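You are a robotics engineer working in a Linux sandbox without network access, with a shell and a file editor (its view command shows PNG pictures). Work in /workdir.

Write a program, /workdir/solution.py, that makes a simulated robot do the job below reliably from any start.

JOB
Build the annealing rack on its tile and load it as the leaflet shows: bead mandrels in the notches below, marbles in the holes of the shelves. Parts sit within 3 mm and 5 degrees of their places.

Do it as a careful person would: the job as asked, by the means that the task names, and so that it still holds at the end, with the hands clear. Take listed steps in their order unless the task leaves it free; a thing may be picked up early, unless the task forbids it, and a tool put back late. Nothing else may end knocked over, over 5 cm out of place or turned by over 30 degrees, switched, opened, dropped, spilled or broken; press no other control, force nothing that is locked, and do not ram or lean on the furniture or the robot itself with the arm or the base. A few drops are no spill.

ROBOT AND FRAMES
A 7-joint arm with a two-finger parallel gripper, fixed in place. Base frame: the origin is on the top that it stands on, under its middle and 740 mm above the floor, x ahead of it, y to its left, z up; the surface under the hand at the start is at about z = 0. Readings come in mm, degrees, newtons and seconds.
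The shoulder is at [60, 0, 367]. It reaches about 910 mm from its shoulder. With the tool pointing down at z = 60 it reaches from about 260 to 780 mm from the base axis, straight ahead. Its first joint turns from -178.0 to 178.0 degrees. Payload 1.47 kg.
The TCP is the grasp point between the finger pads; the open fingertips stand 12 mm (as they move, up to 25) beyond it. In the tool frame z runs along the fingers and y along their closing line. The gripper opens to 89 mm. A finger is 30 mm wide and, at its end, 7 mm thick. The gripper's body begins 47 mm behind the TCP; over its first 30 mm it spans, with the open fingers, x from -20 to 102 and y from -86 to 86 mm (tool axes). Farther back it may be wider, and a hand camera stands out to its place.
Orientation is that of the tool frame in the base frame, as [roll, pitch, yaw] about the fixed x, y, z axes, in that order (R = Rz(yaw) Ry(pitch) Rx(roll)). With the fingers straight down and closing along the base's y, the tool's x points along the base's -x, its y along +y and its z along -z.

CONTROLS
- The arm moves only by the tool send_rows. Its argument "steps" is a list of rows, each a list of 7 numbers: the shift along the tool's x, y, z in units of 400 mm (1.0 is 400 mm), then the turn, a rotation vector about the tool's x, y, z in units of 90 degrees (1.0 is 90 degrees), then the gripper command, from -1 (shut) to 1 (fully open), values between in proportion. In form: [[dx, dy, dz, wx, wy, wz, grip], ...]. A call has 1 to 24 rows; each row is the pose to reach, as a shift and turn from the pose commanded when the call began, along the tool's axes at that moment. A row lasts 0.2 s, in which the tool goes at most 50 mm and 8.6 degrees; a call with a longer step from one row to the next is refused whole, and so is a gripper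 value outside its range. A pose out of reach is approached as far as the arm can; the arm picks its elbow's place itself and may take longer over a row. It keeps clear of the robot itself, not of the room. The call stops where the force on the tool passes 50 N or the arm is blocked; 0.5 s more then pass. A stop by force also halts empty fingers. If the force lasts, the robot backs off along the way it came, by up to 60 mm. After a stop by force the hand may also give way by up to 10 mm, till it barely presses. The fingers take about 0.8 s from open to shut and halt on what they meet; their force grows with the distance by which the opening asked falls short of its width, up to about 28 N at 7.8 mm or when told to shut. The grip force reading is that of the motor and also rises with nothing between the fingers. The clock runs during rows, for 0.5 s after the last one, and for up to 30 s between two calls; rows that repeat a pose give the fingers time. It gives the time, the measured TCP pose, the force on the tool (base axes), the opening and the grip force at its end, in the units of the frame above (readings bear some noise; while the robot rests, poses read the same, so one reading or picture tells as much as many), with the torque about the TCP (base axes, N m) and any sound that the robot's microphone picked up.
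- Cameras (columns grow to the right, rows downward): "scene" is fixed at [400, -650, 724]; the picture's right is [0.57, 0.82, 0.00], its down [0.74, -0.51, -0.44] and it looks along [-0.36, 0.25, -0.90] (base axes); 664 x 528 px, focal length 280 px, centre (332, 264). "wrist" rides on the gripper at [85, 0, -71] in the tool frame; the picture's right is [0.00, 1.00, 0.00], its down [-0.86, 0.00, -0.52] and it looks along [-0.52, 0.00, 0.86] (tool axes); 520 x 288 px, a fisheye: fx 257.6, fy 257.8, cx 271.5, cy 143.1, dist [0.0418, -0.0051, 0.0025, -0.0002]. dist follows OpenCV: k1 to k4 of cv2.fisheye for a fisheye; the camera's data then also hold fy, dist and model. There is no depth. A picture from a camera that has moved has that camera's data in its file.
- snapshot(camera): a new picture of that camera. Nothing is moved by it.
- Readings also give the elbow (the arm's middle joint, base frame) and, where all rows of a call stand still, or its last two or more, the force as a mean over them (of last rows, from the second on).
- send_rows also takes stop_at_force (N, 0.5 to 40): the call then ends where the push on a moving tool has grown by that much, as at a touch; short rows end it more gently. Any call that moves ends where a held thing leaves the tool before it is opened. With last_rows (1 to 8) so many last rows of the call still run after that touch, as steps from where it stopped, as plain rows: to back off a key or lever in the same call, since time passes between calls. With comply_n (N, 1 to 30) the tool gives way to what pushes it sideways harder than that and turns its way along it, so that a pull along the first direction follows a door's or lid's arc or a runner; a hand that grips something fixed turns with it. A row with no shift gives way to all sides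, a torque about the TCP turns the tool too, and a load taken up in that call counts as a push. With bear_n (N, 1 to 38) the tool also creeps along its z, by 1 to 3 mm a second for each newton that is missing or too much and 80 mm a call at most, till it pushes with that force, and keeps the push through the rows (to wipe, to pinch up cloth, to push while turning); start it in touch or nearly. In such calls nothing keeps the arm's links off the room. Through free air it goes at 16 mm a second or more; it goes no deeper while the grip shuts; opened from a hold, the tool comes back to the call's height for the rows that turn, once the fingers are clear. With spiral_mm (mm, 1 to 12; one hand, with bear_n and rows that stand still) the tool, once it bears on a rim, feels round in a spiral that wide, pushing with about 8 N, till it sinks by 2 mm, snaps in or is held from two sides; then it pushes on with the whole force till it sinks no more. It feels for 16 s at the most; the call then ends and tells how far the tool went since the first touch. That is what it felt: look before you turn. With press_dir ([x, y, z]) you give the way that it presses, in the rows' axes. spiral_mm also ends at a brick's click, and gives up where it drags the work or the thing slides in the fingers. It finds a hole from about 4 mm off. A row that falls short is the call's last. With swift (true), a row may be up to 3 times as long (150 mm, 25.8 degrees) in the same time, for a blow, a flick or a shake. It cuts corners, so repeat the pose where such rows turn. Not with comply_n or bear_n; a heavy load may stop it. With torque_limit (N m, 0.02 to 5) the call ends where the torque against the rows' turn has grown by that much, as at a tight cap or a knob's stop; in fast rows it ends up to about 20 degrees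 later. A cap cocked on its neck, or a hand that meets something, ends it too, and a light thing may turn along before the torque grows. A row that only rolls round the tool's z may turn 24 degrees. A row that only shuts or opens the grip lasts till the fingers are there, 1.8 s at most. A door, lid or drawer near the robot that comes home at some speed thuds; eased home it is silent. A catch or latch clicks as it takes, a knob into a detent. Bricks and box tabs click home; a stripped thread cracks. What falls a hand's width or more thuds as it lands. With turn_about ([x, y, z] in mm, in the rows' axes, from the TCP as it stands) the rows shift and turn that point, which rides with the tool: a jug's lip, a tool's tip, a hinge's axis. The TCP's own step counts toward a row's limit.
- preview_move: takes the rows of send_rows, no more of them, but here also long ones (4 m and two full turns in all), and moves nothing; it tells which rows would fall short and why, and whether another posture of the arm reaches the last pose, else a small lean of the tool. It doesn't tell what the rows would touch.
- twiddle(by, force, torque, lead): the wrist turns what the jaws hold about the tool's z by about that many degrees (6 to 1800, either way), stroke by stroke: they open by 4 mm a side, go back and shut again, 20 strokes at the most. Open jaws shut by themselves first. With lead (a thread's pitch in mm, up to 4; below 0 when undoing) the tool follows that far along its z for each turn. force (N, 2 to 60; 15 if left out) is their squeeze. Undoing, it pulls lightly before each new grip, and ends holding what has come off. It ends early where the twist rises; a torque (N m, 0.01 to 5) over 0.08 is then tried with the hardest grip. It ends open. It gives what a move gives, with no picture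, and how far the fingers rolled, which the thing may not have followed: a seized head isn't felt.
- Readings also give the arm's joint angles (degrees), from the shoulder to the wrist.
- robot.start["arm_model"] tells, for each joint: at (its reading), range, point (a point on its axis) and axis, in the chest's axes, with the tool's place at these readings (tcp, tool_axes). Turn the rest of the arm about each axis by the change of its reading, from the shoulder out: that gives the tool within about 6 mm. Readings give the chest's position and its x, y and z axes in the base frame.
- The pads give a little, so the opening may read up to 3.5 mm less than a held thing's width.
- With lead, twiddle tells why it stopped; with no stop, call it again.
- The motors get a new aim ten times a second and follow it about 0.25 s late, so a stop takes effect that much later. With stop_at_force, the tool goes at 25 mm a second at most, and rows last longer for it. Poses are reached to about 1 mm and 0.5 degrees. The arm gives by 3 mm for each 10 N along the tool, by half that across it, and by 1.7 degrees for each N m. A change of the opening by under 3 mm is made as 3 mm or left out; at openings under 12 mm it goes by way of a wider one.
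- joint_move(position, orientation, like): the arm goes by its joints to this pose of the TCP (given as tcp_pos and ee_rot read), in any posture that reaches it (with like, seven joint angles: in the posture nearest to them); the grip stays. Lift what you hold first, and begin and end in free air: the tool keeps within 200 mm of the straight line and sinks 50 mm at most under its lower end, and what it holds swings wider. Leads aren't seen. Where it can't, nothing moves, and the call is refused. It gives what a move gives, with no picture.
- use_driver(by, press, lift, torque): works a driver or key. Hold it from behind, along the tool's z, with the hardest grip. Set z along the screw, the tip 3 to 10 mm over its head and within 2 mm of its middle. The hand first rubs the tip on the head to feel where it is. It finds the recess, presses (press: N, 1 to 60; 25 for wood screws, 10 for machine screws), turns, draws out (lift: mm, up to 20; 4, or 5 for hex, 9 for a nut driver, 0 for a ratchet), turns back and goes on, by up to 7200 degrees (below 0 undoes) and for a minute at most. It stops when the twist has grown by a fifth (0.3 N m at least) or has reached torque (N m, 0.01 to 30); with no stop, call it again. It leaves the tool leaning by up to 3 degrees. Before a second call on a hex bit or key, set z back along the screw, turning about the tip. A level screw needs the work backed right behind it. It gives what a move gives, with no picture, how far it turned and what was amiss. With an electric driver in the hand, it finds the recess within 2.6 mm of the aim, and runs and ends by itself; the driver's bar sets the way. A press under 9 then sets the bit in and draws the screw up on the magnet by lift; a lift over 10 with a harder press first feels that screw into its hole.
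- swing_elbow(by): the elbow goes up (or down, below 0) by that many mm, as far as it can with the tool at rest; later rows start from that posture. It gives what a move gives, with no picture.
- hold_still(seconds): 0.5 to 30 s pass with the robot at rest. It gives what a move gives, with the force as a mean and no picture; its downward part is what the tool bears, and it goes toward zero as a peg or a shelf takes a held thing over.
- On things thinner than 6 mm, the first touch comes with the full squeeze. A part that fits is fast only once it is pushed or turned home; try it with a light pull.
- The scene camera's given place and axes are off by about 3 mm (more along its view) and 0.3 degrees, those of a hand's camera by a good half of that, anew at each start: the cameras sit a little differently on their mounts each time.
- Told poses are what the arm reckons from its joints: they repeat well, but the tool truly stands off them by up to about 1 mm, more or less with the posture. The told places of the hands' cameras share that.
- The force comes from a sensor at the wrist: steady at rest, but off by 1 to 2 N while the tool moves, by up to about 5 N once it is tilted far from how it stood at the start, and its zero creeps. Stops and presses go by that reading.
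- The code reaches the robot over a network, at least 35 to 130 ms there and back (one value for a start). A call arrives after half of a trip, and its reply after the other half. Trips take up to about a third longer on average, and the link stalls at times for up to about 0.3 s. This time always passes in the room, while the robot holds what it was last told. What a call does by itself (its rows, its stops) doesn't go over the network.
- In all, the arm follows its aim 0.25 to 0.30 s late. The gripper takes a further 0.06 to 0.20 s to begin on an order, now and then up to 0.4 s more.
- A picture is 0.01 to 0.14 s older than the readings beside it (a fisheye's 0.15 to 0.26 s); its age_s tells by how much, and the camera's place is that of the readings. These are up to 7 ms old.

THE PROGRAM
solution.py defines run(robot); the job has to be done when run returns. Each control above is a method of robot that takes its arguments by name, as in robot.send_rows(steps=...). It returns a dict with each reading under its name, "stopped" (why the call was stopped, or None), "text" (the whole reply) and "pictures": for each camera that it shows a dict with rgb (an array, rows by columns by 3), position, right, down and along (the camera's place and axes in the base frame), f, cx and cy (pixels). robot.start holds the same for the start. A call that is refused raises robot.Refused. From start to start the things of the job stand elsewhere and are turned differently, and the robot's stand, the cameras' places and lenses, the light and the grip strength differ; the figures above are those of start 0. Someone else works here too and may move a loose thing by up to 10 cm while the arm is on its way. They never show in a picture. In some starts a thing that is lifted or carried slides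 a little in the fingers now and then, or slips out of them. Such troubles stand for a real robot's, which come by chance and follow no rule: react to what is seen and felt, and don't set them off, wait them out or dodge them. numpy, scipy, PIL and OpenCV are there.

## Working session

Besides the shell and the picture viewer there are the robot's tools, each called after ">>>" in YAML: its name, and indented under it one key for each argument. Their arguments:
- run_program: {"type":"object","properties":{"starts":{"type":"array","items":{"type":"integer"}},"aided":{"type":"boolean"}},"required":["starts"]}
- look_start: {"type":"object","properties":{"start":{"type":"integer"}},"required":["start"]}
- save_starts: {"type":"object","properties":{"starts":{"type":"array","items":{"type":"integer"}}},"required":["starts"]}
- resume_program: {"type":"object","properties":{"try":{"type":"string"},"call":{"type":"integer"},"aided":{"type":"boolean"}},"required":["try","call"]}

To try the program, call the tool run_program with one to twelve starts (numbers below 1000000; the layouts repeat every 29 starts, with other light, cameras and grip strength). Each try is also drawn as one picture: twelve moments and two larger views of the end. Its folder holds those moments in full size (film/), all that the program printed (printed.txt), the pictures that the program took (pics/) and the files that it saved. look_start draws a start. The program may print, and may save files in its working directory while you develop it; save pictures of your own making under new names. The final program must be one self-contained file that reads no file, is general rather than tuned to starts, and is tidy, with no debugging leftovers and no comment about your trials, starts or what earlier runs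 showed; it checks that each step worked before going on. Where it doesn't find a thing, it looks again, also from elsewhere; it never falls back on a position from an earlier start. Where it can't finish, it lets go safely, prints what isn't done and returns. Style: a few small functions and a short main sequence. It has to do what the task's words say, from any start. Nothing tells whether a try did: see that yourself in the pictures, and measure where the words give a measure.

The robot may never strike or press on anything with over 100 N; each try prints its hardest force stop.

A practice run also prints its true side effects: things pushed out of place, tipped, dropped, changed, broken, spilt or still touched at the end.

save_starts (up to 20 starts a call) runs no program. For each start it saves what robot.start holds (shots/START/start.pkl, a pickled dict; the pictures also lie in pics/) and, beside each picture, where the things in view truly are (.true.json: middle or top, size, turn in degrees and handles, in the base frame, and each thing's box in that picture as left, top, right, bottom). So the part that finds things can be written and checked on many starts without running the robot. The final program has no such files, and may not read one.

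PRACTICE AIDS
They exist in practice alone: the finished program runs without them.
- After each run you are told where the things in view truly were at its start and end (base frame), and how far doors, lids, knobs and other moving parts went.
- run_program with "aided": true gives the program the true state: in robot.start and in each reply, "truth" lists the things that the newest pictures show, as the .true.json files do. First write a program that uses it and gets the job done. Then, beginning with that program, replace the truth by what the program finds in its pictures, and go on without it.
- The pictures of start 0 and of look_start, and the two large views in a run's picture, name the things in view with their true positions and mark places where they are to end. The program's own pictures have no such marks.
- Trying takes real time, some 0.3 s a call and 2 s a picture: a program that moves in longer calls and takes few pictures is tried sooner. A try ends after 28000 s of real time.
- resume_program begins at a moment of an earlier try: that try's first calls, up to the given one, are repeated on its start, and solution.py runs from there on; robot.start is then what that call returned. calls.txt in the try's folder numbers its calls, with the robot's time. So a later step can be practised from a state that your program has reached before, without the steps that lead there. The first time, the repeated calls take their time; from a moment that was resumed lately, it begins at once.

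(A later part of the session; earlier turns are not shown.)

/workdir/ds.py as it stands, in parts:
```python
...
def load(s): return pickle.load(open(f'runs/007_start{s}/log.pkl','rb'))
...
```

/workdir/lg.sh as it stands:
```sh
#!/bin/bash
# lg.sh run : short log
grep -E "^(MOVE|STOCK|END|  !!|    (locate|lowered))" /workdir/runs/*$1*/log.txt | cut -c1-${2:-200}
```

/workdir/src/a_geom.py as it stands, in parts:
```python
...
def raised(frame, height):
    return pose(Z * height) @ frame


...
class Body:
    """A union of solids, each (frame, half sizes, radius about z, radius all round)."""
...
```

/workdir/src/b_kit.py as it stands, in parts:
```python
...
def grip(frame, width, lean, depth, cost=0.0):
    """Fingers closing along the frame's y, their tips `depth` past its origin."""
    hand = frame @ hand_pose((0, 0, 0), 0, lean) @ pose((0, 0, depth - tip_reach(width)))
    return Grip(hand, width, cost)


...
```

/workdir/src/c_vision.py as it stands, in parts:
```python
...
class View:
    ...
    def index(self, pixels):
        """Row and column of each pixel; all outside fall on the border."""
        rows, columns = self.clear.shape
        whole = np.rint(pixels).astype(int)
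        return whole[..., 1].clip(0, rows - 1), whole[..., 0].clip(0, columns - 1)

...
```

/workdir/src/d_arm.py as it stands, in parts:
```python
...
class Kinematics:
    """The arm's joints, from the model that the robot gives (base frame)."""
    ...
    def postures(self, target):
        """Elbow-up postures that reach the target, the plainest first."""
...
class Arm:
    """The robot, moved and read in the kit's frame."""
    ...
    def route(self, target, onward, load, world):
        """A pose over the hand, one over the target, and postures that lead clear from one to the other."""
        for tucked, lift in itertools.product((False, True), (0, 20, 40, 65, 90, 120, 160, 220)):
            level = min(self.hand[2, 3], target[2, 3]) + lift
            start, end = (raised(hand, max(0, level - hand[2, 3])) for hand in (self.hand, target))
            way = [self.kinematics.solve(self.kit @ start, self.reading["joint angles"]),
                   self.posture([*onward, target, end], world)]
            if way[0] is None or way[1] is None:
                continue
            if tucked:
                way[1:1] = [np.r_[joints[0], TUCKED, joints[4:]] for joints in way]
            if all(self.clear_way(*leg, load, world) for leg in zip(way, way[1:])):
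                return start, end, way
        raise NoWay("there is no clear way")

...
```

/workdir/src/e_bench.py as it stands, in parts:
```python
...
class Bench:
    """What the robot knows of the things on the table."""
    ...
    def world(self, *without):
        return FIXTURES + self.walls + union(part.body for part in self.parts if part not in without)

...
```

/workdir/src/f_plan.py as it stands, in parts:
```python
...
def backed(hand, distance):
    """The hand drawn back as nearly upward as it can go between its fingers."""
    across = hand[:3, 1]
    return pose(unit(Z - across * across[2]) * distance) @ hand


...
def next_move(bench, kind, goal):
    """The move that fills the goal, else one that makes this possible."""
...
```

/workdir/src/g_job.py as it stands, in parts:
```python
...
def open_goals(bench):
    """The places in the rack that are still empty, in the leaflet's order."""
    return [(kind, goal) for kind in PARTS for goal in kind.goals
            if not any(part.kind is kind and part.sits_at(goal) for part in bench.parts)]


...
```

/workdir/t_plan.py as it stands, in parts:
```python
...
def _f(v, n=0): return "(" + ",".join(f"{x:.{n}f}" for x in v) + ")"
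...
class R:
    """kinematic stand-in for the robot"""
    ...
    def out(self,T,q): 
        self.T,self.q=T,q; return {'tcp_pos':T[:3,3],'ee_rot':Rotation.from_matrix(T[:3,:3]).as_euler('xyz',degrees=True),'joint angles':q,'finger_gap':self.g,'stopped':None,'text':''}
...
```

>>> run_program:
  starts: [16,25,0,6]

```text
start 16: the program ran to its end; ended at 1012 s after 530 calls; force stops 0; side effects: none; picture: runs/016_start16/film.png
truly, at the start (base frame, mm): notched mandrel rest middle [257.0, -606.0, 35.0], turned 180.0 degrees; narrow kiln shelf middle [277.0, -668.0, 32.0], turned 180.0 degrees; notched mandrel rest middle [257.0, -174.0, 35.0], turned 180.0 degrees; narrow kiln shelf middle [277.0, -112.0, 32.0], turned 180.0 degrees; kiln post middle [147.0, -618.0, 50.0], turned -80.0 degrees; sea swirl marble middle [402.0, -556.0, 37.0], turned 90.0 degrees; bead mandrel middle [417.0, -460.0, 33.0], turned 90.0 degrees; kiln post middle [455.0, -404.0, 50.0], turned 83.0 degrees; sea swirl marble middle [402.0, -224.0, 37.0], turned 90.0 degrees; bead mandrel middle [417.0, -320.0, 33.0], turned 90.0 degrees; kiln post middle [414.0, -635.0, 50.0], turned -13.0 degrees; sea swirl marble middle [342.0, -556.0, 37.0], turned 90.0 degrees; bead mandrel middle [367.0, -460.0, 33.0], turned 90.0 degrees; kiln post middle [77.0, -167.0, 11.0], turned -82.0 degrees; sea swirl marble middle [342.0, -224.0, 37.0], turned 90.0 degrees; bead mandrel middle [367.0, -320.0, 33.0], turned 90.0 degrees
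truly, at the end (base frame, mm): notched mandrel rest middle [197.0, -391.0, 37.0], turned 90.0 degrees; narrow kiln shelf middle [277.0, -668.0, 32.0], turned 180.0 degrees; notched mandrel rest middle [277.0, -391.0, 37.0], turned 90.0 degrees; narrow kiln shelf middle [277.0, -112.0, 32.0], turned 180.0 degrees; kiln post middle [197.0, -481.0, 56.0], turned -94.0 degrees; sea swirl marble middle [402.0, -556.0, 37.0], turned 90.0 degrees; bead mandrel middle [237.0, -445.0, 46.0], turned -180.0 degrees; kiln post middle [196.0, -299.0, 56.0], turned 37.0 degrees; sea swirl marble middle [402.0, -224.0, 37.0], turned 90.0 degrees; bead mandrel middle [237.0, -373.0, 46.0], turned -180.0 degrees; kiln post middle [277.0, -481.0, 56.0], turned -147.0 degrees; sea swirl marble middle [342.0, -556.0, 37.0], turned 90.0 degrees; bead mandrel middle [237.0, -409.0, 46.0], turned -180.0 degrees; kiln post middle [77.0, -167.0, 11.0], turned -82.0 degrees; sea swirl marble middle [342.0, -224.0, 37.0], turned 90.0 degrees; bead mandrel middle [237.0, -336.0, 46.0], turned -180.0 degrees
Setback: no post can be taken
Setback: no post can be taken
Setback: no post can be taken
Setback: no post can be taken
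Setback: no post can be taken
Setback: no post can be taken
Setback: no post can be taken
Setback: no post can be taken
Setback: no post can be taken
Setback: no post can be taken
Setback: no post can be taken
Setback: no post can be taken
Setback: no post can be taken
Setback: no post can be taken
Setback: no post can be taken
Setback: no post can be taken
Not in place: post, shelf, shelf, marble, marble, marble, marble

start 25: the program ran to its end; ended at 2580 s after 1161 calls; force stops 0; side effects: none; picture: runs/016_start25/film.png
truly, at the start (base frame, mm): notched mandrel rest middle [307.0, -656.0, 35.0], turned 180.0 degrees; narrow kiln shelf middle [327.0, -718.0, 32.0], turned 180.0 degrees; notched mandrel rest middle [307.0, -224.0, 35.0], turned 180.0 degrees; narrow kiln shelf middle [327.0, -162.0, 32.0], turned 180.0 degrees; kiln post middle [144.0, -665.0, 11.0], turned -138.0 degrees; sea swirl marble middle [452.0, -606.0, 37.0], turned 90.0 degrees; bead mandrel middle [467.0, -510.0, 33.0], turned 90.0 degrees; kiln post middle [192.0, -235.0, 50.0], turned 57.0 degrees; sea swirl marble middle [452.0, -274.0, 37.0], turned 90.0 degrees; bead mandrel middle [467.0, -370.0, 33.0], turned 90.0 degrees; kiln post middle [144.0, -364.0, 11.0], turned 90.0 degrees; sea swirl marble middle [392.0, -606.0, 37.0], turned 90.0 degrees; bead mandrel middle [417.0, -510.0, 33.0], turned 90.0 degrees; kiln post middle [313.0, -309.0, 50.0], turned -3.0 degrees; sea swirl marble middle [392.0, -274.0, 37.0], turned 90.0 degrees; bead mandrel middle [417.0, -370.0, 33.0], turned 90.0 degrees
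truly, at the end (base frame, mm): narrow kiln shelf middle [328.0, -441.0, 88.0], turned 90.0 degrees; narrow kiln shelf middle [247.0, -441.0, 88.0], turned 90.0 degrees; kiln post middle [327.0, -532.0, 56.0], turned -127.0 degrees; sea swirl marble middle [328.0, -405.0, 105.0], turned -177.0 degrees; bead mandrel middle [288.0, -495.0, 46.0], turned -180.0 degrees; kiln post middle [247.0, -350.0, 56.0], turned 29.0 degrees; sea swirl marble middle [247.0, -405.0, 105.0], turned 30.0 degrees; bead mandrel middle [287.0, -423.0, 46.0], turned -180.0 degrees; kiln post middle [327.0, -350.0, 56.0], turned -2.0 degrees; sea swirl marble middle [248.0, -477.0, 105.0], turned 27.0 degrees; bead mandrel middle [287.0, -459.0, 46.0], turned -180.0 degrees; kiln post middle [247.0, -532.0, 56.0], turned -46.0 degrees; sea swirl marble middle [328.0, -477.0, 105.0], turned 30.0 degrees; bead mandrel middle [287.0, -387.0, 46.0], turned -180.0 degrees; rack tile middle [287.0, -440.0, 22.0], turned 90.0 degrees; kiln rack leaflet middle [16.0, -513.0, 133.0], turned 92.0 degrees
Setback: no rest is in sight
Setback: no rest is in sight
Setback: no rest is in sight
Setback: no rest is in sight
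Setback: no rest is in sight
Setback: no post is in sight
Setback: no rest is in sight
Setback: no rest is in sight
Setback: no rest is in sight
Setback: no rest is in sight
Setback: no rest is in sight
Setback: no rest can be taken
Setback: no rest can be taken
Setback: no rest can be taken
Setback: no rest is in sight
Setback: no rest is in sight
Not in place: rest, post, post

start 0: the program ran to its end; ended at 2028 s after 1208 calls; force stops 0; side effects: none; picture: runs/016_start0/film.png
truly, at the start (base frame, mm): notched mandrel rest middle [144.0, -307.0, 35.0], turned 90.0 degrees; narrow kiln shelf middle [82.0, -327.0, 32.0], turned 90.0 degrees; notched mandrel rest middle [576.0, -307.0, 35.0], turned 90.0 degrees; narrow kiln shelf middle [638.0, -327.0, 32.0], turned 90.0 degrees; kiln post middle [327.0, -151.0, 11.0], turned -171.0 degrees; sea swirl marble middle [194.0, -452.0, 37.0], turned 0.0 degrees; bead mandrel middle [290.0, -467.0, 33.0], turned 0.0 degrees; kiln post middle [385.0, -151.0, 16.0], turned 7.0 degrees; sea swirl marble middle [526.0, -452.0, 37.0], turned 0.0 degrees; bead mandrel middle [430.0, -467.0, 33.0], turned 0.0 degrees; kiln post middle [194.0, -222.0, 54.0], turned 0.0 degrees; sea swirl marble middle [194.0, -392.0, 37.0], turned 0.0 degrees; bead mandrel middle [290.0, -417.0, 33.0], turned 0.0 degrees; kiln post middle [564.0, -163.0, 11.0], turned -78.0 degrees; sea swirl marble middle [526.0, -392.0, 37.0], turned 0.0 degrees; bead mandrel middle [430.0, -417.0, 33.0], turned 0.0 degrees
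truly, at the end (base frame, mm): notched mandrel rest middle [359.0, -327.0, 37.0], turned -180.0 degrees; narrow kiln shelf middle [82.0, -327.0, 32.0], turned 90.0 degrees; notched mandrel rest middle [359.0, -247.0, 37.0], turned 180.0 degrees; narrow kiln shelf middle [638.0, -327.0, 32.0], turned 90.0 degrees; kiln post middle [330.0, -150.0, 11.0], turned -170.0 degrees; sea swirl marble middle [194.0, -452.0, 37.0], turned 0.0 degrees; bead mandrel middle [377.0, -288.0, 46.0], turned -90.0 degrees; kiln post middle [384.0, -151.0, 15.0], turned 6.0 degrees; sea swirl marble middle [526.0, -452.0, 37.0], turned 0.0 degrees; bead mandrel middle [305.0, -288.0, 46.0], turned -90.0 degrees; kiln post middle [268.0, -247.0, 56.0], turned 56.0 degrees; sea swirl marble middle [194.0, -392.0, 37.0], turned 0.0 degrees; bead mandrel middle [413.0, -288.0, 46.0], turned -90.0 degrees; kiln post middle [599.0, -160.0, 11.0], turned -88.0 degrees; sea swirl marble middle [526.0, -392.0, 37.0], turned 0.0 degrees; bead mandrel middle [341.0, -288.0, 46.0], turned -90.0 degrees
Setback: it found no way there; nothing moved
Setback: it found no way there; nothing moved
Setback: it found no way there; nothing moved
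Setback: it found no way there; nothing moved
Setback: the post is not well in the fingers
Setback: the post is not well in the fingers
Setback: the post is not where it was
Setback: the post is not well in the fingers
Setback: the post is not well in the fingers
Setback: the post is not where it was
Setback: the post is not well in the fingers
Setback: the post is not well in the fingers
Setback: the post is not well in the fingers
Setback: the post is not well in the fingers
Setback: the post is not well in the fingers
Setback: the post is not well in the fingers
Not in place: post, post, post, shelf, shelf, marble, marble, marble, marble

start 6: the program ran to its end; ended at 1056 s after 552 calls; force stops 0; side effects: none; picture: runs/016_start6/film.png
truly, at the start (base frame, mm): notched mandrel rest middle [257.0, -706.0, 35.0], turned 180.0 degrees; narrow kiln shelf middle [277.0, -768.0, 32.0], turned 180.0 degrees; notched mandrel rest middle [257.0, -274.0, 35.0], turned 180.0 degrees; narrow kiln shelf middle [277.0, -212.0, 32.0], turned 180.0 degrees; kiln post middle [278.0, -652.0, 50.0], turned 118.0 degrees; sea swirl marble middle [402.0, -656.0, 37.0], turned 90.0 degrees; bead mandrel middle [417.0, -560.0, 33.0], turned 90.0 degrees; kiln post middle [276.0, -344.0, 50.0], turned -98.0 degrees; sea swirl marble middle [402.0, -324.0, 37.0], turned 90.0 degrees; bead mandrel middle [417.0, -420.0, 33.0], turned 90.0 degrees; kiln post middle [100.0, -586.0, 11.0], turned -105.0 degrees; sea swirl marble middle [342.0, -656.0, 37.0], turned 90.0 degrees; bead mandrel middle [367.0, -560.0, 33.0], turned 90.0 degrees; kiln post middle [90.0, -236.0, 11.0], turned 90.0 degrees; sea swirl marble middle [342.0, -324.0, 37.0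], turned 90.0 degrees; bead mandrel middle [367.0, -420.0, 33.0], turned 90.0 degrees
truly, at the end (base frame, mm): notched mandrel rest middle [277.0, -491.0, 37.0], turned -90.0 degrees; narrow kiln shelf middle [277.0, -768.0, 32.0], turned -180.0 degrees; notched mandrel rest middle [197.0, -491.0, 37.0], turned 90.0 degrees; narrow kiln shelf middle [277.0, -212.0, 32.0], turned -180.0 degrees; kiln post middle [197.0, -582.0, 56.0], turned 86.0 degrees; sea swirl marble middle [402.0, -656.0, 37.0], turned 90.0 degrees; bead mandrel middle [238.0, -546.0, 46.0], turned -180.0 degrees; kiln post middle [197.0, -399.0, 56.0], turned -143.0 degrees; sea swirl marble middle [402.0, -324.0, 37.0], turned 90.0 degrees; bead mandrel middle [238.0, -474.0, 46.0], turned -180.0 degrees; kiln post middle [277.0, -400.0, 56.0], turned 49.0 degrees; sea swirl marble middle [342.0, -656.0, 37.0], turned 90.0 degrees; bead mandrel middle [238.0, -510.0, 46.0], turned -180.0 degrees; kiln post middle [277.0, -581.0, 56.0], turned 146.0 degrees; sea swirl marble middle [342.0, -324.0, 37.0], turned 90.0 degrees; bead mandrel middle [238.0, -438.0, 46.0], turned -180.0 degrees
Setback: no shelf can be taken
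Setback: no shelf can be taken
Setback: no shelf can be taken
Setback: no shelf can be taken
Setback: no shelf can be taken
Setback: no shelf can be taken
Setback: no shelf can be taken
Setback: no shelf can be taken
Setback: no shelf can be taken
Setback: no shelf can be taken
Setback: no shelf can be taken
Setback: no shelf can be taken
Setback: no shelf can be taken
Setback: no shelf can be taken
Setback: no shelf can be taken
Setback: no shelf can be taken
Not in place: shelf, shelf, marble, marble, marble, marble
```

```bash
cd /workdir; ./lg.sh 016_start25 190 | grep -vE "lowered|locate-held" | grep -E "MOVE|STOCK|!!" | uniq | head -50
```

```text
STOCK re(-216,-20,35)t90 re(216,-20,35)t90 ma(-70,-130,33) ma(-70,-180,33) ma(70,-130,33) ma(70,-180,33) po(131,-26,50)t0 po(-224,144,11)t90 po(206,95,50)t0 po(76,143,11)t90 sh(-278,-40,32) 
MOVE rest (-216,-20,35) -> (0,40,37) w 12 cost 1.0 (-216.5,-19.9,59.3)hd-90 ln0 (-0.0,40.0,61.3)hd180 ln-0 cpu 24
MOVE rest (216,-20,35) -> (0,-40,37) w 12 cost 1.3 (216.4,-20.0,59.3)hd-90 ln-0 (-0.0,-40.0,61.3)hd180 ln-0 cpu 25
MOVE mandrel (-70,-180,33) -> (-54,0,46) w 20 cost 0.7 (-70.1,-180.0,49.8)hd180 ln0 (-54.0,-0.0,62.8)hd-90 ln-0 cpu 25
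MOVE mandrel (-70,-130,33) -> (-18,0,46) w 20 cost 1.7 (-69.9,-129.9,49.8)hd-179 ln-0 (-18.0,-0.0,62.8)hd-90 ln-0 cpu 26
MOVE mandrel (70,-180,33) -> (18,0,46) w 20 cost 1.8 (70.0,-180.0,49.8)hd180 ln-0 (18.0,-0.0,62.8)hd-90 ln-0 cpu 26
MOVE mandrel (70,-130,33) -> (54,0,46) w 20 cost 1.9 (69.8,-130.0,49.8)hd180 ln-0 (54.0,-0.0,62.8)hd-90 ln-0 cpu 27
MOVE post (131,-26,50) -> (-91,40,56) w 22 cost 0.6 (130.9,-26.0,76.3)hd-135 ln0 (-91.0,40.0,82.3)hd180 ln0 cpu 28
MOVE post (206,95,50) -> (91,40,56) w 22 cost 0.7 (206.3,95.0,76.3)hd-150 ln0 (91.0,40.0,82.3)hd180 ln0 cpu 28
MOVE post (-224,144,11) -> (380,-150,10) w 22 cost 8.5 (-220.6,139.4,32.1)hd-138 ln0 (380.0,-150.0,32.2)hd-90 ln-0 cpu 33
MOVE post (379,-150,11) -> (440,-170,36) w 22 cost 16.5 (379.3,-170.2,31.3)hd-90 ln-35 (445.3,-150.4,56.2)hd-105 ln55 cpu 35
MOVE post (440,-170,36) -> (-91,-40,56) w 22 cost 0.6 (440.3,-170.0,62.3)hd-90 ln-0 (-91.0,-40.0,82.3)hd180 ln0 cpu 36
MOVE post (76,143,11) -> (380,-150,10) w 22 cost 8.4 (70.5,143.5,32.1)hd-90 ln0 (380.0,-150.0,32.2)hd-90 ln-0 cpu 41
MOVE post (379,-151,11) -> (440,-170,36) w 22 cost 16.5 (379.1,-171.2,31.3)hd-91 ln-35 (445.3,-150.4,56.2)hd-105 ln55 cpu 43
MOVE post (439,-169,36) -> (91,-40,56) w 22 cost 0.8 (439.3,-169.0,62.3)hd-90 ln0 (91.0,-40.0,82.3)hd180 ln0 cpu 44
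MOVE shelf (278,-40,32) -> (0,40,88) w 50 cost 1.4 (277.9,-40.1,41.9)hd-90 ln0 (-0.0,40.0,97.9)hd180 ln0 cpu 44
MOVE shelf (-278,-40,32) -> (0,-40,88) w 50 cost 8.1 (-275.7,-35.9,46.9)hd-88 ln15 (4.0,-42.1,102.9)hd-178 ln15 cpu 45
MOVE marble (-166,-105,37) -> (-36,40,105) w 28 cost 2.0 (-166.0,-104.7,54.0)hd-90 ln0 (-36.0,40.0,122.3)hd-150 ln0 cpu 48
MOVE marble (166,-165,37) -> (36,40,105) w 28 cost 2.2 (166.4,-164.8,54.0)hd-90 ln0 (36.0,40.0,122.3)hd-150 ln0 cpu 51
MOVE marble (166,-105,37) -> (-36,-40,105) w 28 cost 2.2 (165.7,-105.0,54.0)hd-90 ln0 (-36.0,-40.0,122.3)hd-150 ln0 cpu 54
MOVE marble (-167,-165,37) -> (36,-40,105) w 28 cost 3.6 (-163.7,-168.0,53.4)hd135 ln15 (36.0,-40.0,122.3)hd-135 ln0 cpu 57
STOCK re* re* ma? ma* ma? ma* po* po* po? po* sh* sh* ma* ma* ma* ma*
STOCK re? re* ma* ma* ma* ma* po? po* po? po* sh* sh* ma* ma* ma* ma*
  !! next_move no rest is in sight
STOCK re? re* ma* ma* ma? ma* po? po* po? po* sh* sh* ma* ma* ma* ma*
STOCK re? re* ma* ma* ma* ma* po? po* po? po* sh* sh* ma* ma* ma* ma*
  !! next_move no rest is in sight
STOCK re? re* ma* ma* ma? ma* po? po* po? po* sh* sh* ma* ma* ma* ma*
  !! next_move no rest is in sight
STOCK re? re* ma* ma* ma* ma* po? po* po? po* sh* sh* ma* ma* ma* ma*
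  !! next_move no rest is in sight
STOCK re? re* ma* ma* ma? ma* po? po* po? po* sh* sh* ma* ma* ma* ma*
STOCK re? re* ma* ma* ma* ma* po? po* po? po* sh* sh* ma* ma* ma* ma*
  !! next_move no rest is in sight
STOCK re? re* ma* ma* ma? ma* po? po* po(-261,-222,27)t69 po* sh* sh* ma* ma* ma* ma*
STOCK re* re* ma* ma* ma* ma* po? po* po? po* sh* sh* ma* ma* ma* ma*
  !! next_move no post is in sight
STOCK re* re* ma* ma* ma? ma* po? po* po? po* sh* sh* ma* ma* ma* ma*
STOCK re? re* ma* ma* ma? ma* po? po* po? po* sh* sh* ma* ma* ma* ma*
  !! next_move no rest is in sight
STOCK re* re* ma* ma* ma(-19,1,47) ma* po? po* po? po* sh* sh* ma* ma* ma* ma*
STOCK re? re* ma* ma* ma? ma* po? po* po? po* sh* sh* ma* ma* ma* ma*
  !! next_move no rest is in sight
STOCK re? re* ma? ma* ma? ma* po? po* po? po* sh* sh* ma* ma* ma* ma*
STOCK re? re* ma? ma* ma* ma* po? po* po? po* sh* sh* ma* ma* ma* ma*
  !! next_move no rest is in sight
STOCK re? re* ma? ma* ma* ma* po? po* po? po* sh* sh* ma* ma* ma* ma*
STOCK re? re* ma* ma* ma* ma* po? po* po? po* sh* sh* ma* ma* ma* ma*
  !! next_move no rest is in sight
STOCK re? re* ma* ma* ma* ma? po? po* po? po* sh* sh* ma* ma* ma* ma*
```

View /workdir/runs/016_start25/film.png

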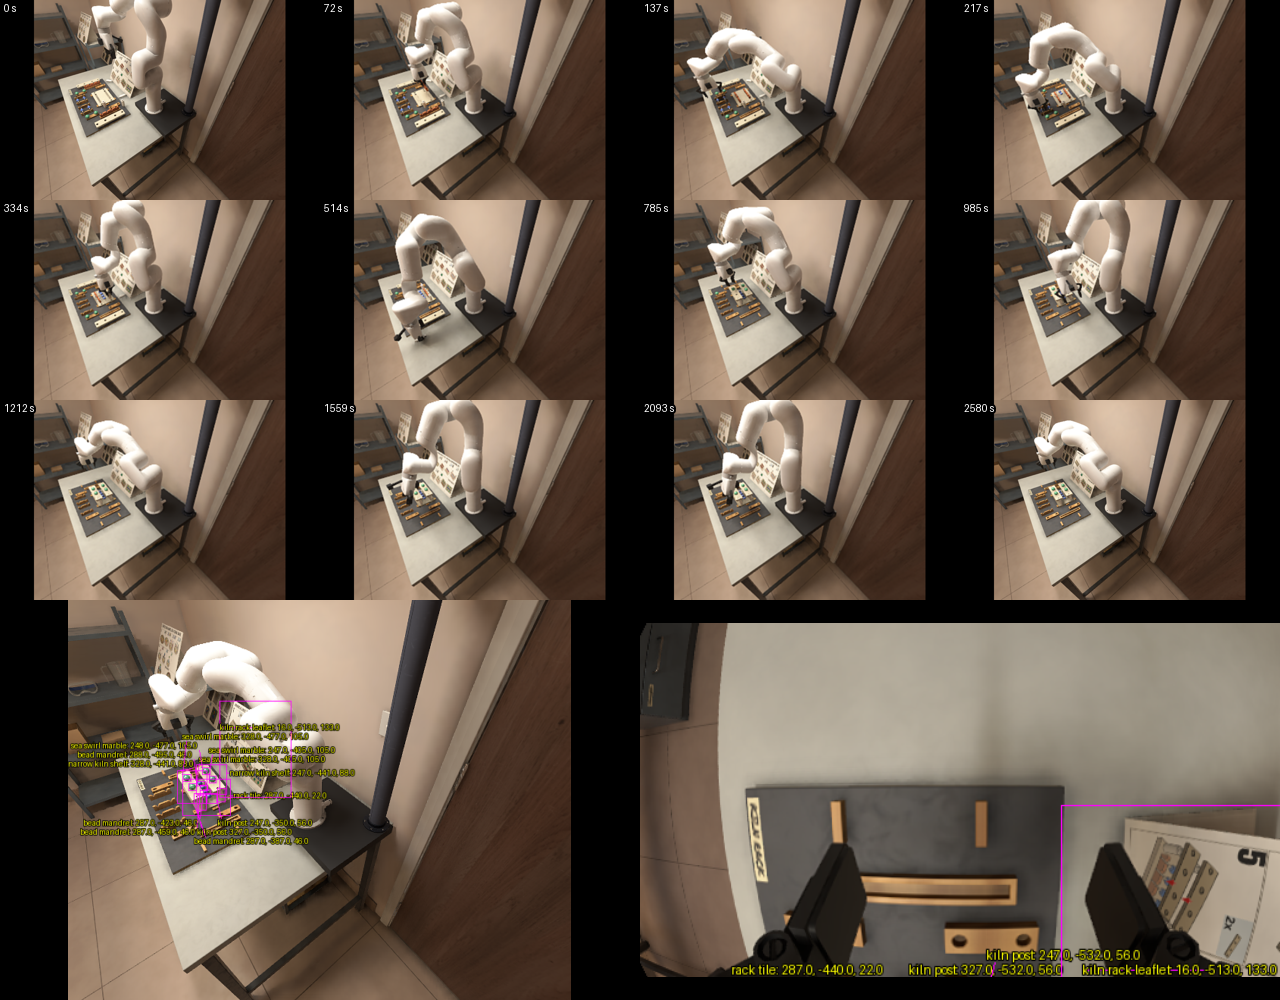

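```bash
cd /workdir && ./lg.sh 016_start0 170 | grep -vE "lowered|locate-held" | sed -e 's/re\* re\* ma\* ma\* ma\* ma\*//' -e 's/ sh(.*//' | tail -n +20 | head -60
```

```text
MOVE post (-165,65,54) -> (-91,40,56) w 22 cost 0.8 (-165.4,65.0,80.3)hd-60 ln-0 (-91.0,40.0,82.3)hd0 ln0 cpu 32
    locate post (-166.1,65.1,54.0) d (-0.6,0.1,-0.0) (0.9,0.3,0.5) score 0.73 shot 26
  !! travel it found no way there; nothing moved
  !! put it found no way there; nothing moved
  !! travel it found no way there; nothing moved
STOCK  po(204,125,11)t90 po(-166,65,54)t0 po(-32,136,11)t90 po(25,137,17)t77 sh? sh? ma(-166,-105,37) ma(-166,-165,37) ma(166,-105,37) ma(166,-165,
STOCK  po(204,124,13)t85 po(-165,65,54)t0 po(-33,136,11)t90 po(25,137,17)t75 sh? sh? ma(-166,-105,37) ma(-166,-165,37) ma(166,-105,37) ma(166,-165,
MOVE post (-165,65,54) -> (-91,40,56) w 22 cost 1.4 (-165.3,65.3,80.3)hd-30 ln0 (-91.0,40.0,82.3)hd-15 ln0 cpu 42
    locate post (-165.6,65.1,53.9) d (-0.3,-0.2,-0.1) (0.7,0.8,0.1) score 0.74 shot 43
  !! travel it found no way there; nothing moved
  !! put it found no way there; nothing moved
  !! travel it found no way there; nothing moved
STOCK  po(204,125,11)t90 po(-165,65,54)t0 po(-33,136,11)t90 po(25,137,17)t77 sh? sh? ma(-166,-105,37) ma(-166,-165,37) ma(166,-105,37) ma(166,-165,
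STOCK  po(205,124,14)t84 po(-165,65,54)t0 po(-33,136,11)t90 po(25,137,17)t76 sh? sh? ma(-166,-105,37) ma(-166,-165,37) ma(166,-105,37) ma(166,-165,
MOVE post (-165,65,54) -> (-91,40,56) w 22 cost 1.5 (-165.5,64.6,80.3)hd-75 ln0 (-91.0,40.0,82.3)hd15 ln0 cpu 53
    locate post (-165.6,64.8,54.1) d (-0.1,0.2,0.1) (1.1,0.2,0.3) score 0.64 shot 60
  !! travel it found no way there; nothing moved
  !! put it found no way there; nothing moved
  !! travel it found no way there; nothing moved
STOCK  po(204,125,11)t90 po(-165,65,54)t0 po(-33,136,11)t90 po(25,137,17)t77 sh? sh? ma(-166,-105,37) ma(-166,-165,37) ma(166,-105,37) ma(166,-165,
STOCK  po(204,125,11)t90 po(-166,65,54)t0 po(-33,136,11)t90 po(25,137,17)t76 sh? sh? ma(-166,-105,37) ma(-166,-165,37) ma(166,-105,37) ma(166,-165,
MOVE post (-166,65,54) -> (-91,40,56) w 22 cost 1.7 (-165.6,65.2,80.3)hd-15 ln-0 (-91.0,40.0,82.3)hd180 ln0 cpu 63
    locate post (-165.8,64.8,53.8) d (-0.2,-0.4,-0.2) (0.3,0.9,-0.4) score 0.75 shot 77
  !! travel it found no way there; nothing moved
  !! put it found no way there; nothing moved
  !! travel it found no way there; nothing moved
STOCK  po(204,125,11)t90 po(-166,65,54)t0 po(-33,136,11)t90 po(25,137,16)t77 sh? sh? ma(-166,-105,37) ma(-166,-165,37) ma(166,-105,37) ma(166,-165,
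STOCK  po(204,125,13)t86 po(-166,65,54)t0 po(-33,136,11)t90 po(25,137,17)t76 sh? sh? ma(-166,-105,37) ma(-166,-165,37) ma(166,-105,37) ma(166,-165,
MOVE post (-166,65,54) -> (-91,40,56) w 22 cost 1.9 (-163.9,61.7,79.8)hd-60 ln-15 (-87.3,40.0,81.8)hd0 ln-15 cpu 73
    locate post (-166.5,65.2,53.6) d (-0.7,0.3,-0.4) (1.3,0.6,0.2) score 0.65 shot 94
    locate post (-91.4,39.5,55.8) d (-0.4,-0.5,-0.2) (0.2,-0.3,0.1) score 0.50 shot 96
MOVE post (204,125,13) -> (-440,-150,10) w 72 cost 6.6 (203.5,118.0,41.0)hd-78 ln0 (-440.0,-156.4,38.6)hd-90 ln0 cpu 79
    locate post (204.9,125.3,12.9) d (0.6,0.7,0.0) (0.1,-0.0,-1.9) score 0.61 shot 97
  !! take the post is not well in the fingers
STOCK  po(204,124,11)t90 po* po(-33,136,11)t90 po(25,137,17)t77 sh? sh? ma(-166,-105,37) ma(-166,-165,37) ma(166,-105,37) ma(167,-165,37)
STOCK  po(205,124,11)t90 po* po(-33,136,11)t90 po(25,137,17)t76 sh? sh? ma(-166,-105,37) ma(-166,-165,37) ma(166,-105,37) ma(166,-165,37)
MOVE post (205,124,11) -> (-440,-90,10) w 72 cost 8.0 (207.3,111.2,36.6)hd-78 ln-15 (-440.0,-96.4,38.6)hd-90 ln0 cpu 97
    locate post (203.8,127.2,11.1) d (-0.7,2.9,0.1) (-0.0,0.5,-0.2) score 0.53 shot 115
  !! take the post is not well in the fingers
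STOCK  po(204,124,7)t90 po* po(-32,136,11)t90 po(25,137,17)t77 sh? sh? ma(-166,-105,37) ma(-166,-165,37) ma(166,-105,37) ma(167,-165,37)
STOCK  po(204,124,7)t90 po* po(-33,136,11)t90 po(25,137,17)t76 sh? sh? ma(-166,-105,37) ma(-166,-165,37) ma(166,-105,37) ma(166,-165,37)
MOVE post (204,124,7) -> (-440,-150,10) w 72 cost 12.2 (205.5,115.8,34.9)hd-78 ln-30 (-440.0,-143.6,38.6)hd-90 ln0 cpu 116
    locate post (202.9,128.8,7.6) d (-0.9,4.7,0.3) (0.2,0.1,-1.0) score 0.23 shot 133
  !! take the post is not where it was
STOCK  po(204,124,7)t90 po* po(-33,136,11)t90 po(25,137,17)t77 sh? sh? ma(-166,-105,37) ma(-166,-165,37) ma(166,-105,37) ma(166,-165,37)
STOCK  po(204,124,7)t90 po* po(-33,136,11)t90 po(25,137,17)t76 sh? sh? ma(-166,-105,37) ma(-166,-165,37) ma(166,-105,37) ma(166,-165,37)
MOVE post (204,124,7) -> (-380,-170,10) w 72 cost 12.3 (205.4,115.8,35.0)hd102 ln30 (-386.4,-170.0,38.6)hd180 ln0 cpu 133
    locate post (204.1,123.5,7.7) d (0.5,-0.7,0.3) (0.0,-0.3,0.3) score 0.70 shot 151
  !! take the post is not well in the fingers
STOCK  po(203,124,11)t90 po* po(-33,136,11)t90 po(25,137,17)t77 sh? sh? ma(-166,-105,37) ma(-166,-165,37) ma(166,-105,37) ma(166,-165,37)
STOCK  po(203,124,7)t90 po* po(-33,136,11)t90 po(25,137,17)t76 sh? sh? ma(-166,-105,37) ma(-166,-165,37) ma(166,-105,37) ma(166,-165,37)
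MOVE post (203,124,7) -> (-380,-170,10) w 72 cost 13.2 (204.6,118.2,35.5)hd-78 ln-0 (-373.6,-170.0,38.6)hd-0 ln0 cpu 150
    locate post (202.8,128.0,7.6) d (-0.5,3.5,0.2) (0.2,-0.5,-0.6) score 0.61 shot 169
  !! take the post is not well in the fingers
STOCK  po(205,124,7)t90 po* po(-32,136,11)t90 po(25,137,17)t77 sh? sh? ma(-166,-105,37) ma(-166,-165,37) ma(166,-105,37) ma(166,-165,37)
STOCK  po(205,124,7)t90 po* po(-33,136,11)t90 po(25,137,17)t76 sh? sh? ma(-166,-105,37) ma(-166,-165,37) ma(166,-105,37) ma(166,-165,37)
MOVE post (205,124,7) -> (-440,-90,10) w 72 cost 16.1 (206.4,115.3,35.0)hd-79 ln-30 (-440.0,-83.6,38.6)hd-90 ln0 cpu 174
    locate post (203.6,128.6,7.6) d (-1.2,4.9,0.2) (0.3,-1.0,-1.7) score 0.16 shot 187
  !! take the post is not where it was
STOCK  po(205,124,7)t90 po* po(-32,136,11)t90 po(25,137,16)t77 sh?
```

```bash
cd /workdir && grep -n -B6 -A3 -m2 "found no way" runs/016_start0/log.txt | cut -c1-200; grep -n -m3 -B2 -A1 -i "refus\|no way" runs/016_start0/calls.txt | cut -c1-400
```

```text
186-    jaws 40 40.0 0.1 F (-0.2,-0.6,0.1)
187-    t273 move (-166.1,65.1,120.3)hd-59 ln0 err (-0.1,0.2,0.1) (0.2,-0.2,-0.2) F (-0.1,-0.2,-0.1) gap 40.0  
188-    t276 move (-166.1,65.1,80.3)hd-59 ln0 err (0.0,0.3,0.2) (0.2,-0.2,-0.2) F (-0.1,-0.4,0.1) gap 40.0  
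189-    jaws 0 21.6 28.3 F (0.0,-0.4,0.1)
190-    t279 move (-166.1,65.1,105.3)hd-59 ln0 err (-0.6,-0.2,0.2) (0.2,-0.1,-0.1) F (-0.1,-0.3,-0.3) gap 21.6  
191-    t280 move (-166.6,64.9,170.5)hd-60 ln-0 err (0.1,-0.6,0.0) (-0.0,0.0,0.0) F (0.1,-0.3,-0.5) gap 21.6  
192:  !! travel it found no way there; nothing moved
193:  !! put it found no way there; nothing moved
194-    t282 move (-166.5,64.3,195.5)hd-60 ln-0 err (0.3,0.2,-0.2) (-0.0,0.0,0.0) F (-0.1,-0.2,-0.3) gap 21.6  
195-  !! travel it found no way there; nothing moved
196-    jaws 40 39.6 0.0 F (-0.1,-0.3,0.0)
```

```bash
cd /workdir && sed -n 178,186p runs/016_start0/log.txt | cut -c1-170; grep -n -A14 "^MOVE post (204,125,13)" runs/016_start0/log.txt | cut -c1-170;  grep -A12 "^MOVE post (20[345],124" runs/016_start0/log.txt | grep -E "jaws 0|STOP" | cut -c1-170; grep -n "joint_move" runs/016_start0/calls.txt | sed -n 20,24p | cut -c1-300
```

```text
    jaws 89 88.8 0.0 F (0.1,-0.3,0.1)
    shot 25
    locate mandrel (52.8,0.3,45.9) d (-1.2,0.3,-0.1) (-1.0,0.3,-0.7) score 0.65 shot 25
CK 162
MOVE post (-165,65,54) -> (-91,40,56) w 22 cost 0.8 (-165.4,65.0,80.3)hd-60 ln-0 (-91.0,40.0,82.3)hd0 ln0 cpu 32
    t269 travel (-165.4,65.0,135.3)hd-60 ln-0 via z135 [-88, 12, 34, 142, 166, -29, -162]
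    shot 26
    locate post (-166.1,65.1,54.0) d (-0.6,0.1,-0.0) (0.9,0.3,0.5) score 0.73 shot 26
    jaws 40 40.0 0.1 F (-0.2,-0.6,0.1)
423:MOVE post (204,125,13) -> (-440,-150,10) w 72 cost 6.6 (203.5,118.0,41.0)hd-78 ln0 (-440.0,-156.4,38.6)hd-90 ln0 cpu 79
424-    t728 move (199.5,117.1,95.9)hd-78 ln0 err (-0.4,0.0,0.1) (-0.0,0.1,0.1) F (-0.1,-0.2,0.0) gap 88.8  
425-    t728 travel (199.5,117.1,95.9)hd-78 ln0 via z96 [-19, 31, -1, 119, 6, 27, 54]
426-    shot 97
427-    locate post (204.9,125.3,12.9) d (0.6,0.7,0.0) (0.1,-0.0,-1.9) score 0.61 shot 97
428-    jaws 90 88.8 0.1 F (-0.1,-0.2,0.0)
429-    t731 move (200.9,118.1,80.9)hd-80 ln-0 err (0.4,0.4,0.1) (-0.1,0.0,0.1) F (0.0,-0.1,0.0) gap 88.8  
430-    t734 move (203.9,118.7,41.0)hd-80 ln-0 err (-0.0,-0.1,-0.3) (-0.1,0.0,0.1) F (0.0,0.0,0.0) gap 88.8  
431-    jaws 0 52.0 27.9 F (-0.1,-0.1,0.4)
432-  !! take the post is not well in the fingers
433-    jaws 90 88.8 0.1 F (0.0,-0.2,0.1)
434-    t740 move (199.8,117.9,95.9)hd-80 ln-0 err (-0.4,0.1,0.2) (-0.2,-0.0,0.1) F (0.0,-0.1,0.0) gap 88.8  
435-    jaws 89 88.8 0.0 F (0.0,-0.1,0.0)
436-    t742 move (199.4,118.1,215.8)hd-80 ln0 err (-0.3,-0.3,0.1) (-0.1,-0.1,0.0) F (0.6,-0.2,0.2) gap 88.8  
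437-    t748 move (245.0,148.1,149.7)hd-150 ln25 err (-0.1,-0.1,0.2) (0.2,-0.1,-0.1) F (-0.4,-0.4,-0.1) gap 88.8  
    jaws 0 51.6 27.8 F (-2.2,-0.8,5.7)
    jaws 0 52.0 27.9 F (-0.4,-0.5,-0.7)
    jaws 0 52.0 27.3 F (0.6,-1.5,5.7)
    jaws 0 52.0 27.4 F (-0.6,-0.3,-0.8)
    jaws 0 52.0 27.7 F (-0.0,0.2,7.0)
    jaws 0 52.0 27.1 F (0.4,0.0,7.2)
176:176 291.2 s joint_move
177:177 294.9 s joint_move
180:180 302.9 s joint_move
183:183 309.6 s joint_move
186:186 312.1 s joint_move
```

```bash
cd /workdir && cat sm.py sv.py; ls runs/016_start0 | tr '\n' ' '
```

```text
# sm.py run shot... : matched samples of the fits (green good, red not)
src=open('sv.py').read(); exec(src[:src.index('if __name__')]); exec(open('src/e_bench.py').read())
S=shots_of(sys.argv[1]); ims=[]; sc=2 if len(sys.argv)<=4 else 1.5
for i in sys.argv[2:]:
    e=S[int(i)]; v=view_of(e); im=draw(v,[],sc); m=cv2.resize(v.clear,None,fx=sc,fy=sc,interpolation=0)==0; im[m]=im[m]*.7+(0,0,70)
    for n,f,g in e['fits']:
        ol,b,o=(TILE_OUTLINE,TILE,Body()) if n=='tile' else (KN[n].outline,KN[n].body,FIXTURES)
        P,N,F,W=v.match(ol,f,b,o,1.5); u=v.project(apply(f,P)); d=((u-F)*N).sum(1); q=W*np.exp(-d*d/1.5)
        for a,b_ in zip(u,q): cv2.circle(im,tuple(np.rint((a+.5)*sc-.5).astype(int)),2 if sc==2 else 1,(int(255*(1-b_)),int(255*b_),0),-1)
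        print(i,n,len(P),'share %.2f'%(q.sum()/(len(q)+4)),'mean out %.2f'%np.average(d,weights=W+1e-9), colour_seen(KN[n],f,[v],o) if n!='tile' else '')
    ims.append(im)
sheet(ims,1045 if sc==2 else 1580,'v/a.png')
# sv.py run shot... : pictures with the fits drawn
exec(open('ds.py').read())
import glob
from pl import sheet
def shots_of(run): return pickle.load(open(glob.glob(f'runs/*{run}*')[-1]+'/shots.pkl','rb'))
def view_of(e):
    p,h,g=e['shot']; K=inv(e['kit']); return View(p,K@camera_pose(p)@e['mount'],sum(hand_body(g),Body()).at(K@h),e['white'])
KN={k.name:k for k in PARTS}
if __name__=='__main__':
    S=shots_of(sys.argv[1]); ims=[]; sc=2 if len(sys.argv)<=4 else 1.5 if len(sys.argv)<=8 else 1
    for i in sys.argv[2:]:
        e=S[int(i)]; v=view_of(e)
        im=draw(v,[(TILE_OUTLINE if n=='tile' else KN[n].outline,f,(0,255,255) if n=='tile' else (255,0,0)) for n,f,g in e['fits']],sc); cv2.putText(im,i,(5,20),0,.6,(255,255,0),2); ims.append(im)
    sheet(ims,1045 if sc==2 else 1580,'v/a.png')
calls.txt ck_1028.pkl ck_1096.pkl ck_114.pkl ck_1164.pkl ck_138.pkl ck_162.pkl ck_226.pkl ck_23.pkl ck_292.pkl ck_357.pkl ck_422.pkl ck_45.pkl ck_450.pkl ck_518.pkl ck_586.pkl ck_649.pkl ck_66.pkl ck_717.pkl ck_785.pkl ck_848.pkl ck_90.pkl ck_916.pkl ck_960.pkl film film.png log.txt pics printed.txt shots.pkl solution.py 
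```

```bash
cd /workdir && cat > ck.py <<'E'
src=open('t_why.py').read(); exec(src[:src.index("if __name__=='__main__':\n  for s in map")])
import glob
def from_ck(run,n=None):
    d=glob.glob(f'runs/*{run}*')[-1]
    if n is None: n=max(int(f.split('_')[-1][:-4]) for f in glob.glob(d+'/ck_*.pkl'))
    state=pickle.load(open(f'{d}/ck_{n}.pkl','rb')); r=R()
    arm=Arm.__new__(Arm); vars(arm).update(state['arm']); arm.robot,arm.reading=r,state['reading']
    arm.kinematics=Kinematics.__new__(Kinematics); vars(arm.kinematics).update(state['kin'])
    r.k=Kinematics.__new__(Kinematics); vars(r.k).update(state['kin']); r.k.low=r.k.low-7; r.k.high=r.k.high+7
    r.g=89; r.n=0; r.out(arm.aim,np.array(arm.reading['joint angles']))
    b=Bench(arm); vars(b).update(state['bench']); b.walls=Body(state['walls'])
    for p,q in zip(b.parts,state['parts']): vars(p).update(q)
    return b
E
cat > t1.py <<'E'
exec(open('ck.py').read())
b=from_ck('016_start0',162); arm=b.arm; print(_f(arm.reading['joint angles']))
m=next_move(b,*open_goals(b)[0]); h=m.source@m.grip.hand
print([_f(q) for q in arm.route(backed(h,55),[h],Body(),b.world())[2]])
for z in (0,25,55,90,120): print(z,[_f(q) for q in arm.kinematics.postures(arm.kit@raised(h,z))])
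t=m.target@m.grip.hand
for z in (0,25,55,90,120): print(z,[_f(q) for q in arm.kinematics.postures(arm.kit@raised(t,z))])
E
python t1.py; grep -h " travel (" runs/016_start0/log.txt | awk '{print $3,$4,$6,$7,$8,$9,$10,$11,$12,$13}' | head -60 | tail -42
```

```text
(-38,20,-1,132,1,29,51)
['(-38,20,-1,132,1,29,51)', '(-87,12,32,142,167,-29,-164)']
0 ['(-59,2,-0,171,-0,7,1)', '(-59,2,0,171,-0,7,1)', '(-74,21,21,142,158,-20,-153)', '(-43,21,-21,142,-158,-20,156)']
25 ['(-59,-6,0,171,-0,15,1)', '(-59,-6,0,171,-0,15,1)', '(-62,-6,3,171,1,15,0)', '(-56,-6,-3,171,-1,15,2)', '(-77,16,23,142,165,-24,-161)', '(-41,16,-23,142,-165,-24,163)']
55 ['(-59,-15,0,171,-0,24,1)', '(-59,-15,0,171,-0,24,1)', '(-62,-15,3,171,2,24,-0)', '(-56,-15,-3,171,-2,24,3)', '(-93,13,40,142,163,-29,-160)', '(-27,12,-36,142,-165,-29,164)']
90 ['(-59,-25,0,170,-0,35,1)', '(-59,-25,0,170,0,35,1)', '(-61,-25,3,170,2,35,-0)', '(-56,-25,-3,170,-2,35,3)']
120 ['(-59,-31,0,168,-0,43,1)', '(-59,-31,0,168,0,43,1)', '(-61,-31,3,168,2,43,-0)', '(-56,-31,-3,168,-2,43,3)']
0 ['(-50,9,-0,158,-0,12,-50)', '(-50,9,0,159,-0,12,-50)', '(-47,9,-3,158,2,12,-51)', '(-53,9,3,158,-2,12,-48)', '(-66,28,22,128,157,-27,155)', '(-33,28,-23,128,-156,-27,105)']
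25 ['(-50,3,-0,159,-0,18,-50)', '(-50,3,0,159,-0,18,-50)', '(-49,3,-1,159,0,18,-50)', '(-51,3,1,159,-0,18,-50)', '(-68,25,23,128,161,-30,150)', '(-32,25,-24,128,-160,-30,110)']
55 ['(-50,-4,-0,159,-0,25,-50)', '(-50,-4,0,159,-0,25,-50)', '(-50,-4,-0,159,-0,25,-50)', '(-69,20,24,128,165,-34,146)', '(-30,20,-25,128,-165,-34,114)']
90 ['(-50,-11,-0,158,-0,33,-50)', '(-50,-11,0,158,-0,33,-50)', '(-51,-11,1,158,0,33,-50)', '(-49,-11,-1,158,-0,33,-50)', '(-76,16,31,127,167,-40,144)', '(-24,16,-31,127,-167,-40,116)']
120 ['(-50,-16,-0,156,-0,40,-50)', '(-50,-16,0,156,-0,40,-50)', '(-51,-16,1,156,0,40,-50)', '(-49,-16,-1,156,-0,40,-49)', '(-85,14,41,126,167,-44,144)', '(-15,14,-41,126,-167,-44,116)']
(-165.4,65.0,135.3)hd-60 ln-0 z135 [-88, 12, 34, 142, 166, -29, -162]
(-124.7,88.5,149.7)hd-150 ln25 z150 [-33, -9, -1, 161, -33, 45, 143]
(-165.4,18.0,149.7)hd90 ln25 z150 [-67, 6, -2, 142, 11, 56, -167]
(190.0,-113.0,199.7)hd-90 ln25 z200 [-29, 32, -7, 101, -30, 37, 78]
(-0.0,-113.0,199.7)hd-90 ln25 z200 [-47, 9, -5, 135, -44, 21, 78]
(-190.0,-113.0,199.7)hd-90 ln25 z200 [-78, -6, -2, 156, -44, 7, 53]
(-190.0,33.0,199.7)hd90 ln25 z200 [-61, -6, -11, 145, 7, 65, -166]
(0.0,33.0,199.7)hd90 ln25 z200 [-48, 10, -1, 126, 18, 64, -150]
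(190.0,33.0,199.7)hd90 ln25 z200 [-37, 35, 2, 90, 20, 71, -134]
(283.0,-170.0,189.7)hd0 ln25 z190 [-44, 50, 3, 72, 22, 40, -57]
(283.0,20.0,189.7)hd0 ln25 z190 [-31, 30, 5, 108, 24, 21, -48]
(13.0,30.0,189.7)hd0 ln25 z190 [-40, -4, -1, 153, 53, 20, -89]
(13.0,-170.0,189.7)hd0 ln25 z190 [-64, 21, 3, 118, 38, 35, -92]
(-13.0,-170.0,189.7)hd180 ln25 z190 [-45, 34, -6, 93, -17, 70, 137]
(-13.0,30.0,189.7)hd180 ln25 z190 [-32, 12, -2, 126, -15, 64, 154]
(-283.0,20.0,189.7)hd180 ln25 z190 [-70, -19, -1, 162, -31, 50, 132]
(-283.0,-170.0,189.7)hd180 ln25 z190 [-72, 14, -6, 126, -30, 50, 123]
(-165.3,65.3,135.3)hd-30 ln0 z135 [-117, 22, 70, 145, 142, -34, -165]
(-124.5,88.8,149.7)hd-150 ln25 z150 [-33, -9, -1, 161, -33, 44, 143]
(-165.3,18.2,149.7)hd90 ln25 z150 [-66, 6, -3, 142, 11, 56, -166]
(190.0,-113.0,199.7)hd-90 ln25 z200 [-30, 31, -5, 101, -30, 37, 78]
(-0.0,-113.0,199.7)hd-90 ln25 z200 [-48, 9, -4, 135, -44, 22, 78]
(-190.0,-113.0,199.7)hd-90 ln25 z200 [-78, -6, -1, 156, -44, 7, 53]
(-190.0,33.0,199.7)hd90 ln25 z200 [-61, -6, -11, 145, 7, 65, -166]
(0.0,33.0,199.7)hd90 ln25 z200 [-48, 10, -1, 126, 18, 64, -150]
(190.0,33.0,199.7)hd90 ln25 z200 [-37, 34, 2, 91, 20, 71, -135]
(283.0,-170.0,189.7)hd0 ln25 z190 [-43, 50, 2, 72, 22, 41, -57]
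(283.0,20.0,189.7)hd0 ln25 z190 [-30, 30, 4, 108, 24, 21, -48]
(13.0,30.0,189.7)hd0 ln25 z190 [-41, -5, 0, 153, 53, 20, -90]
(13.0,-170.0,189.7)hd0 ln25 z190 [-64, 21, 3, 119, 39, 34, -92]
(-13.0,-170.0,189.7)hd180 ln25 z190 [-47, 34, -4, 92, -18, 70, 138]
(-13.0,30.0,189.7)hd180 ln25 z190 [-34, 11, -1, 126, -15, 64, 155]
(-283.0,20.0,189.7)hd180 ln25 z190 [-69, -19, -1, 162, -31, 51, 133]
(-283.0,-170.0,189.7)hd180 ln25 z190 [-72, 14, -7, 126, -30, 50, 123]
(-165.5,64.6,135.3)hd-75 ln0 z135 [-88, 12, 33, 141, 167, -29, -149]
(-124.7,88.1,149.7)hd-150 ln25 z150 [-34, -9, -1, 160, -33, 45, 143]
(-165.5,17.5,149.7)hd90 ln25 z150 [-67, 6, -2, 142, 11, 56, -167]
(190.0,-113.0,199.7)hd-90 ln25 z200 [-29, 32, -7, 101, -29, 37, 78]
(-0.0,-113.0,199.7)hd-90 ln25 z200 [-48, 9, -4, 135, -45, 22, 78]
(-190.0,-113.0,199.7)hd-90 ln25 z200 [-78, -6, -2, 156, -44, 6, 53]
(-190.0,33.0,199.7)hd90 ln25 z200 [-60, -6, -12, 145, 7, 65, -166]
(0.0,33.0,199.7)hd90 ln25 z200 [-47, 10, -2, 126, 18, 64, -150]
```

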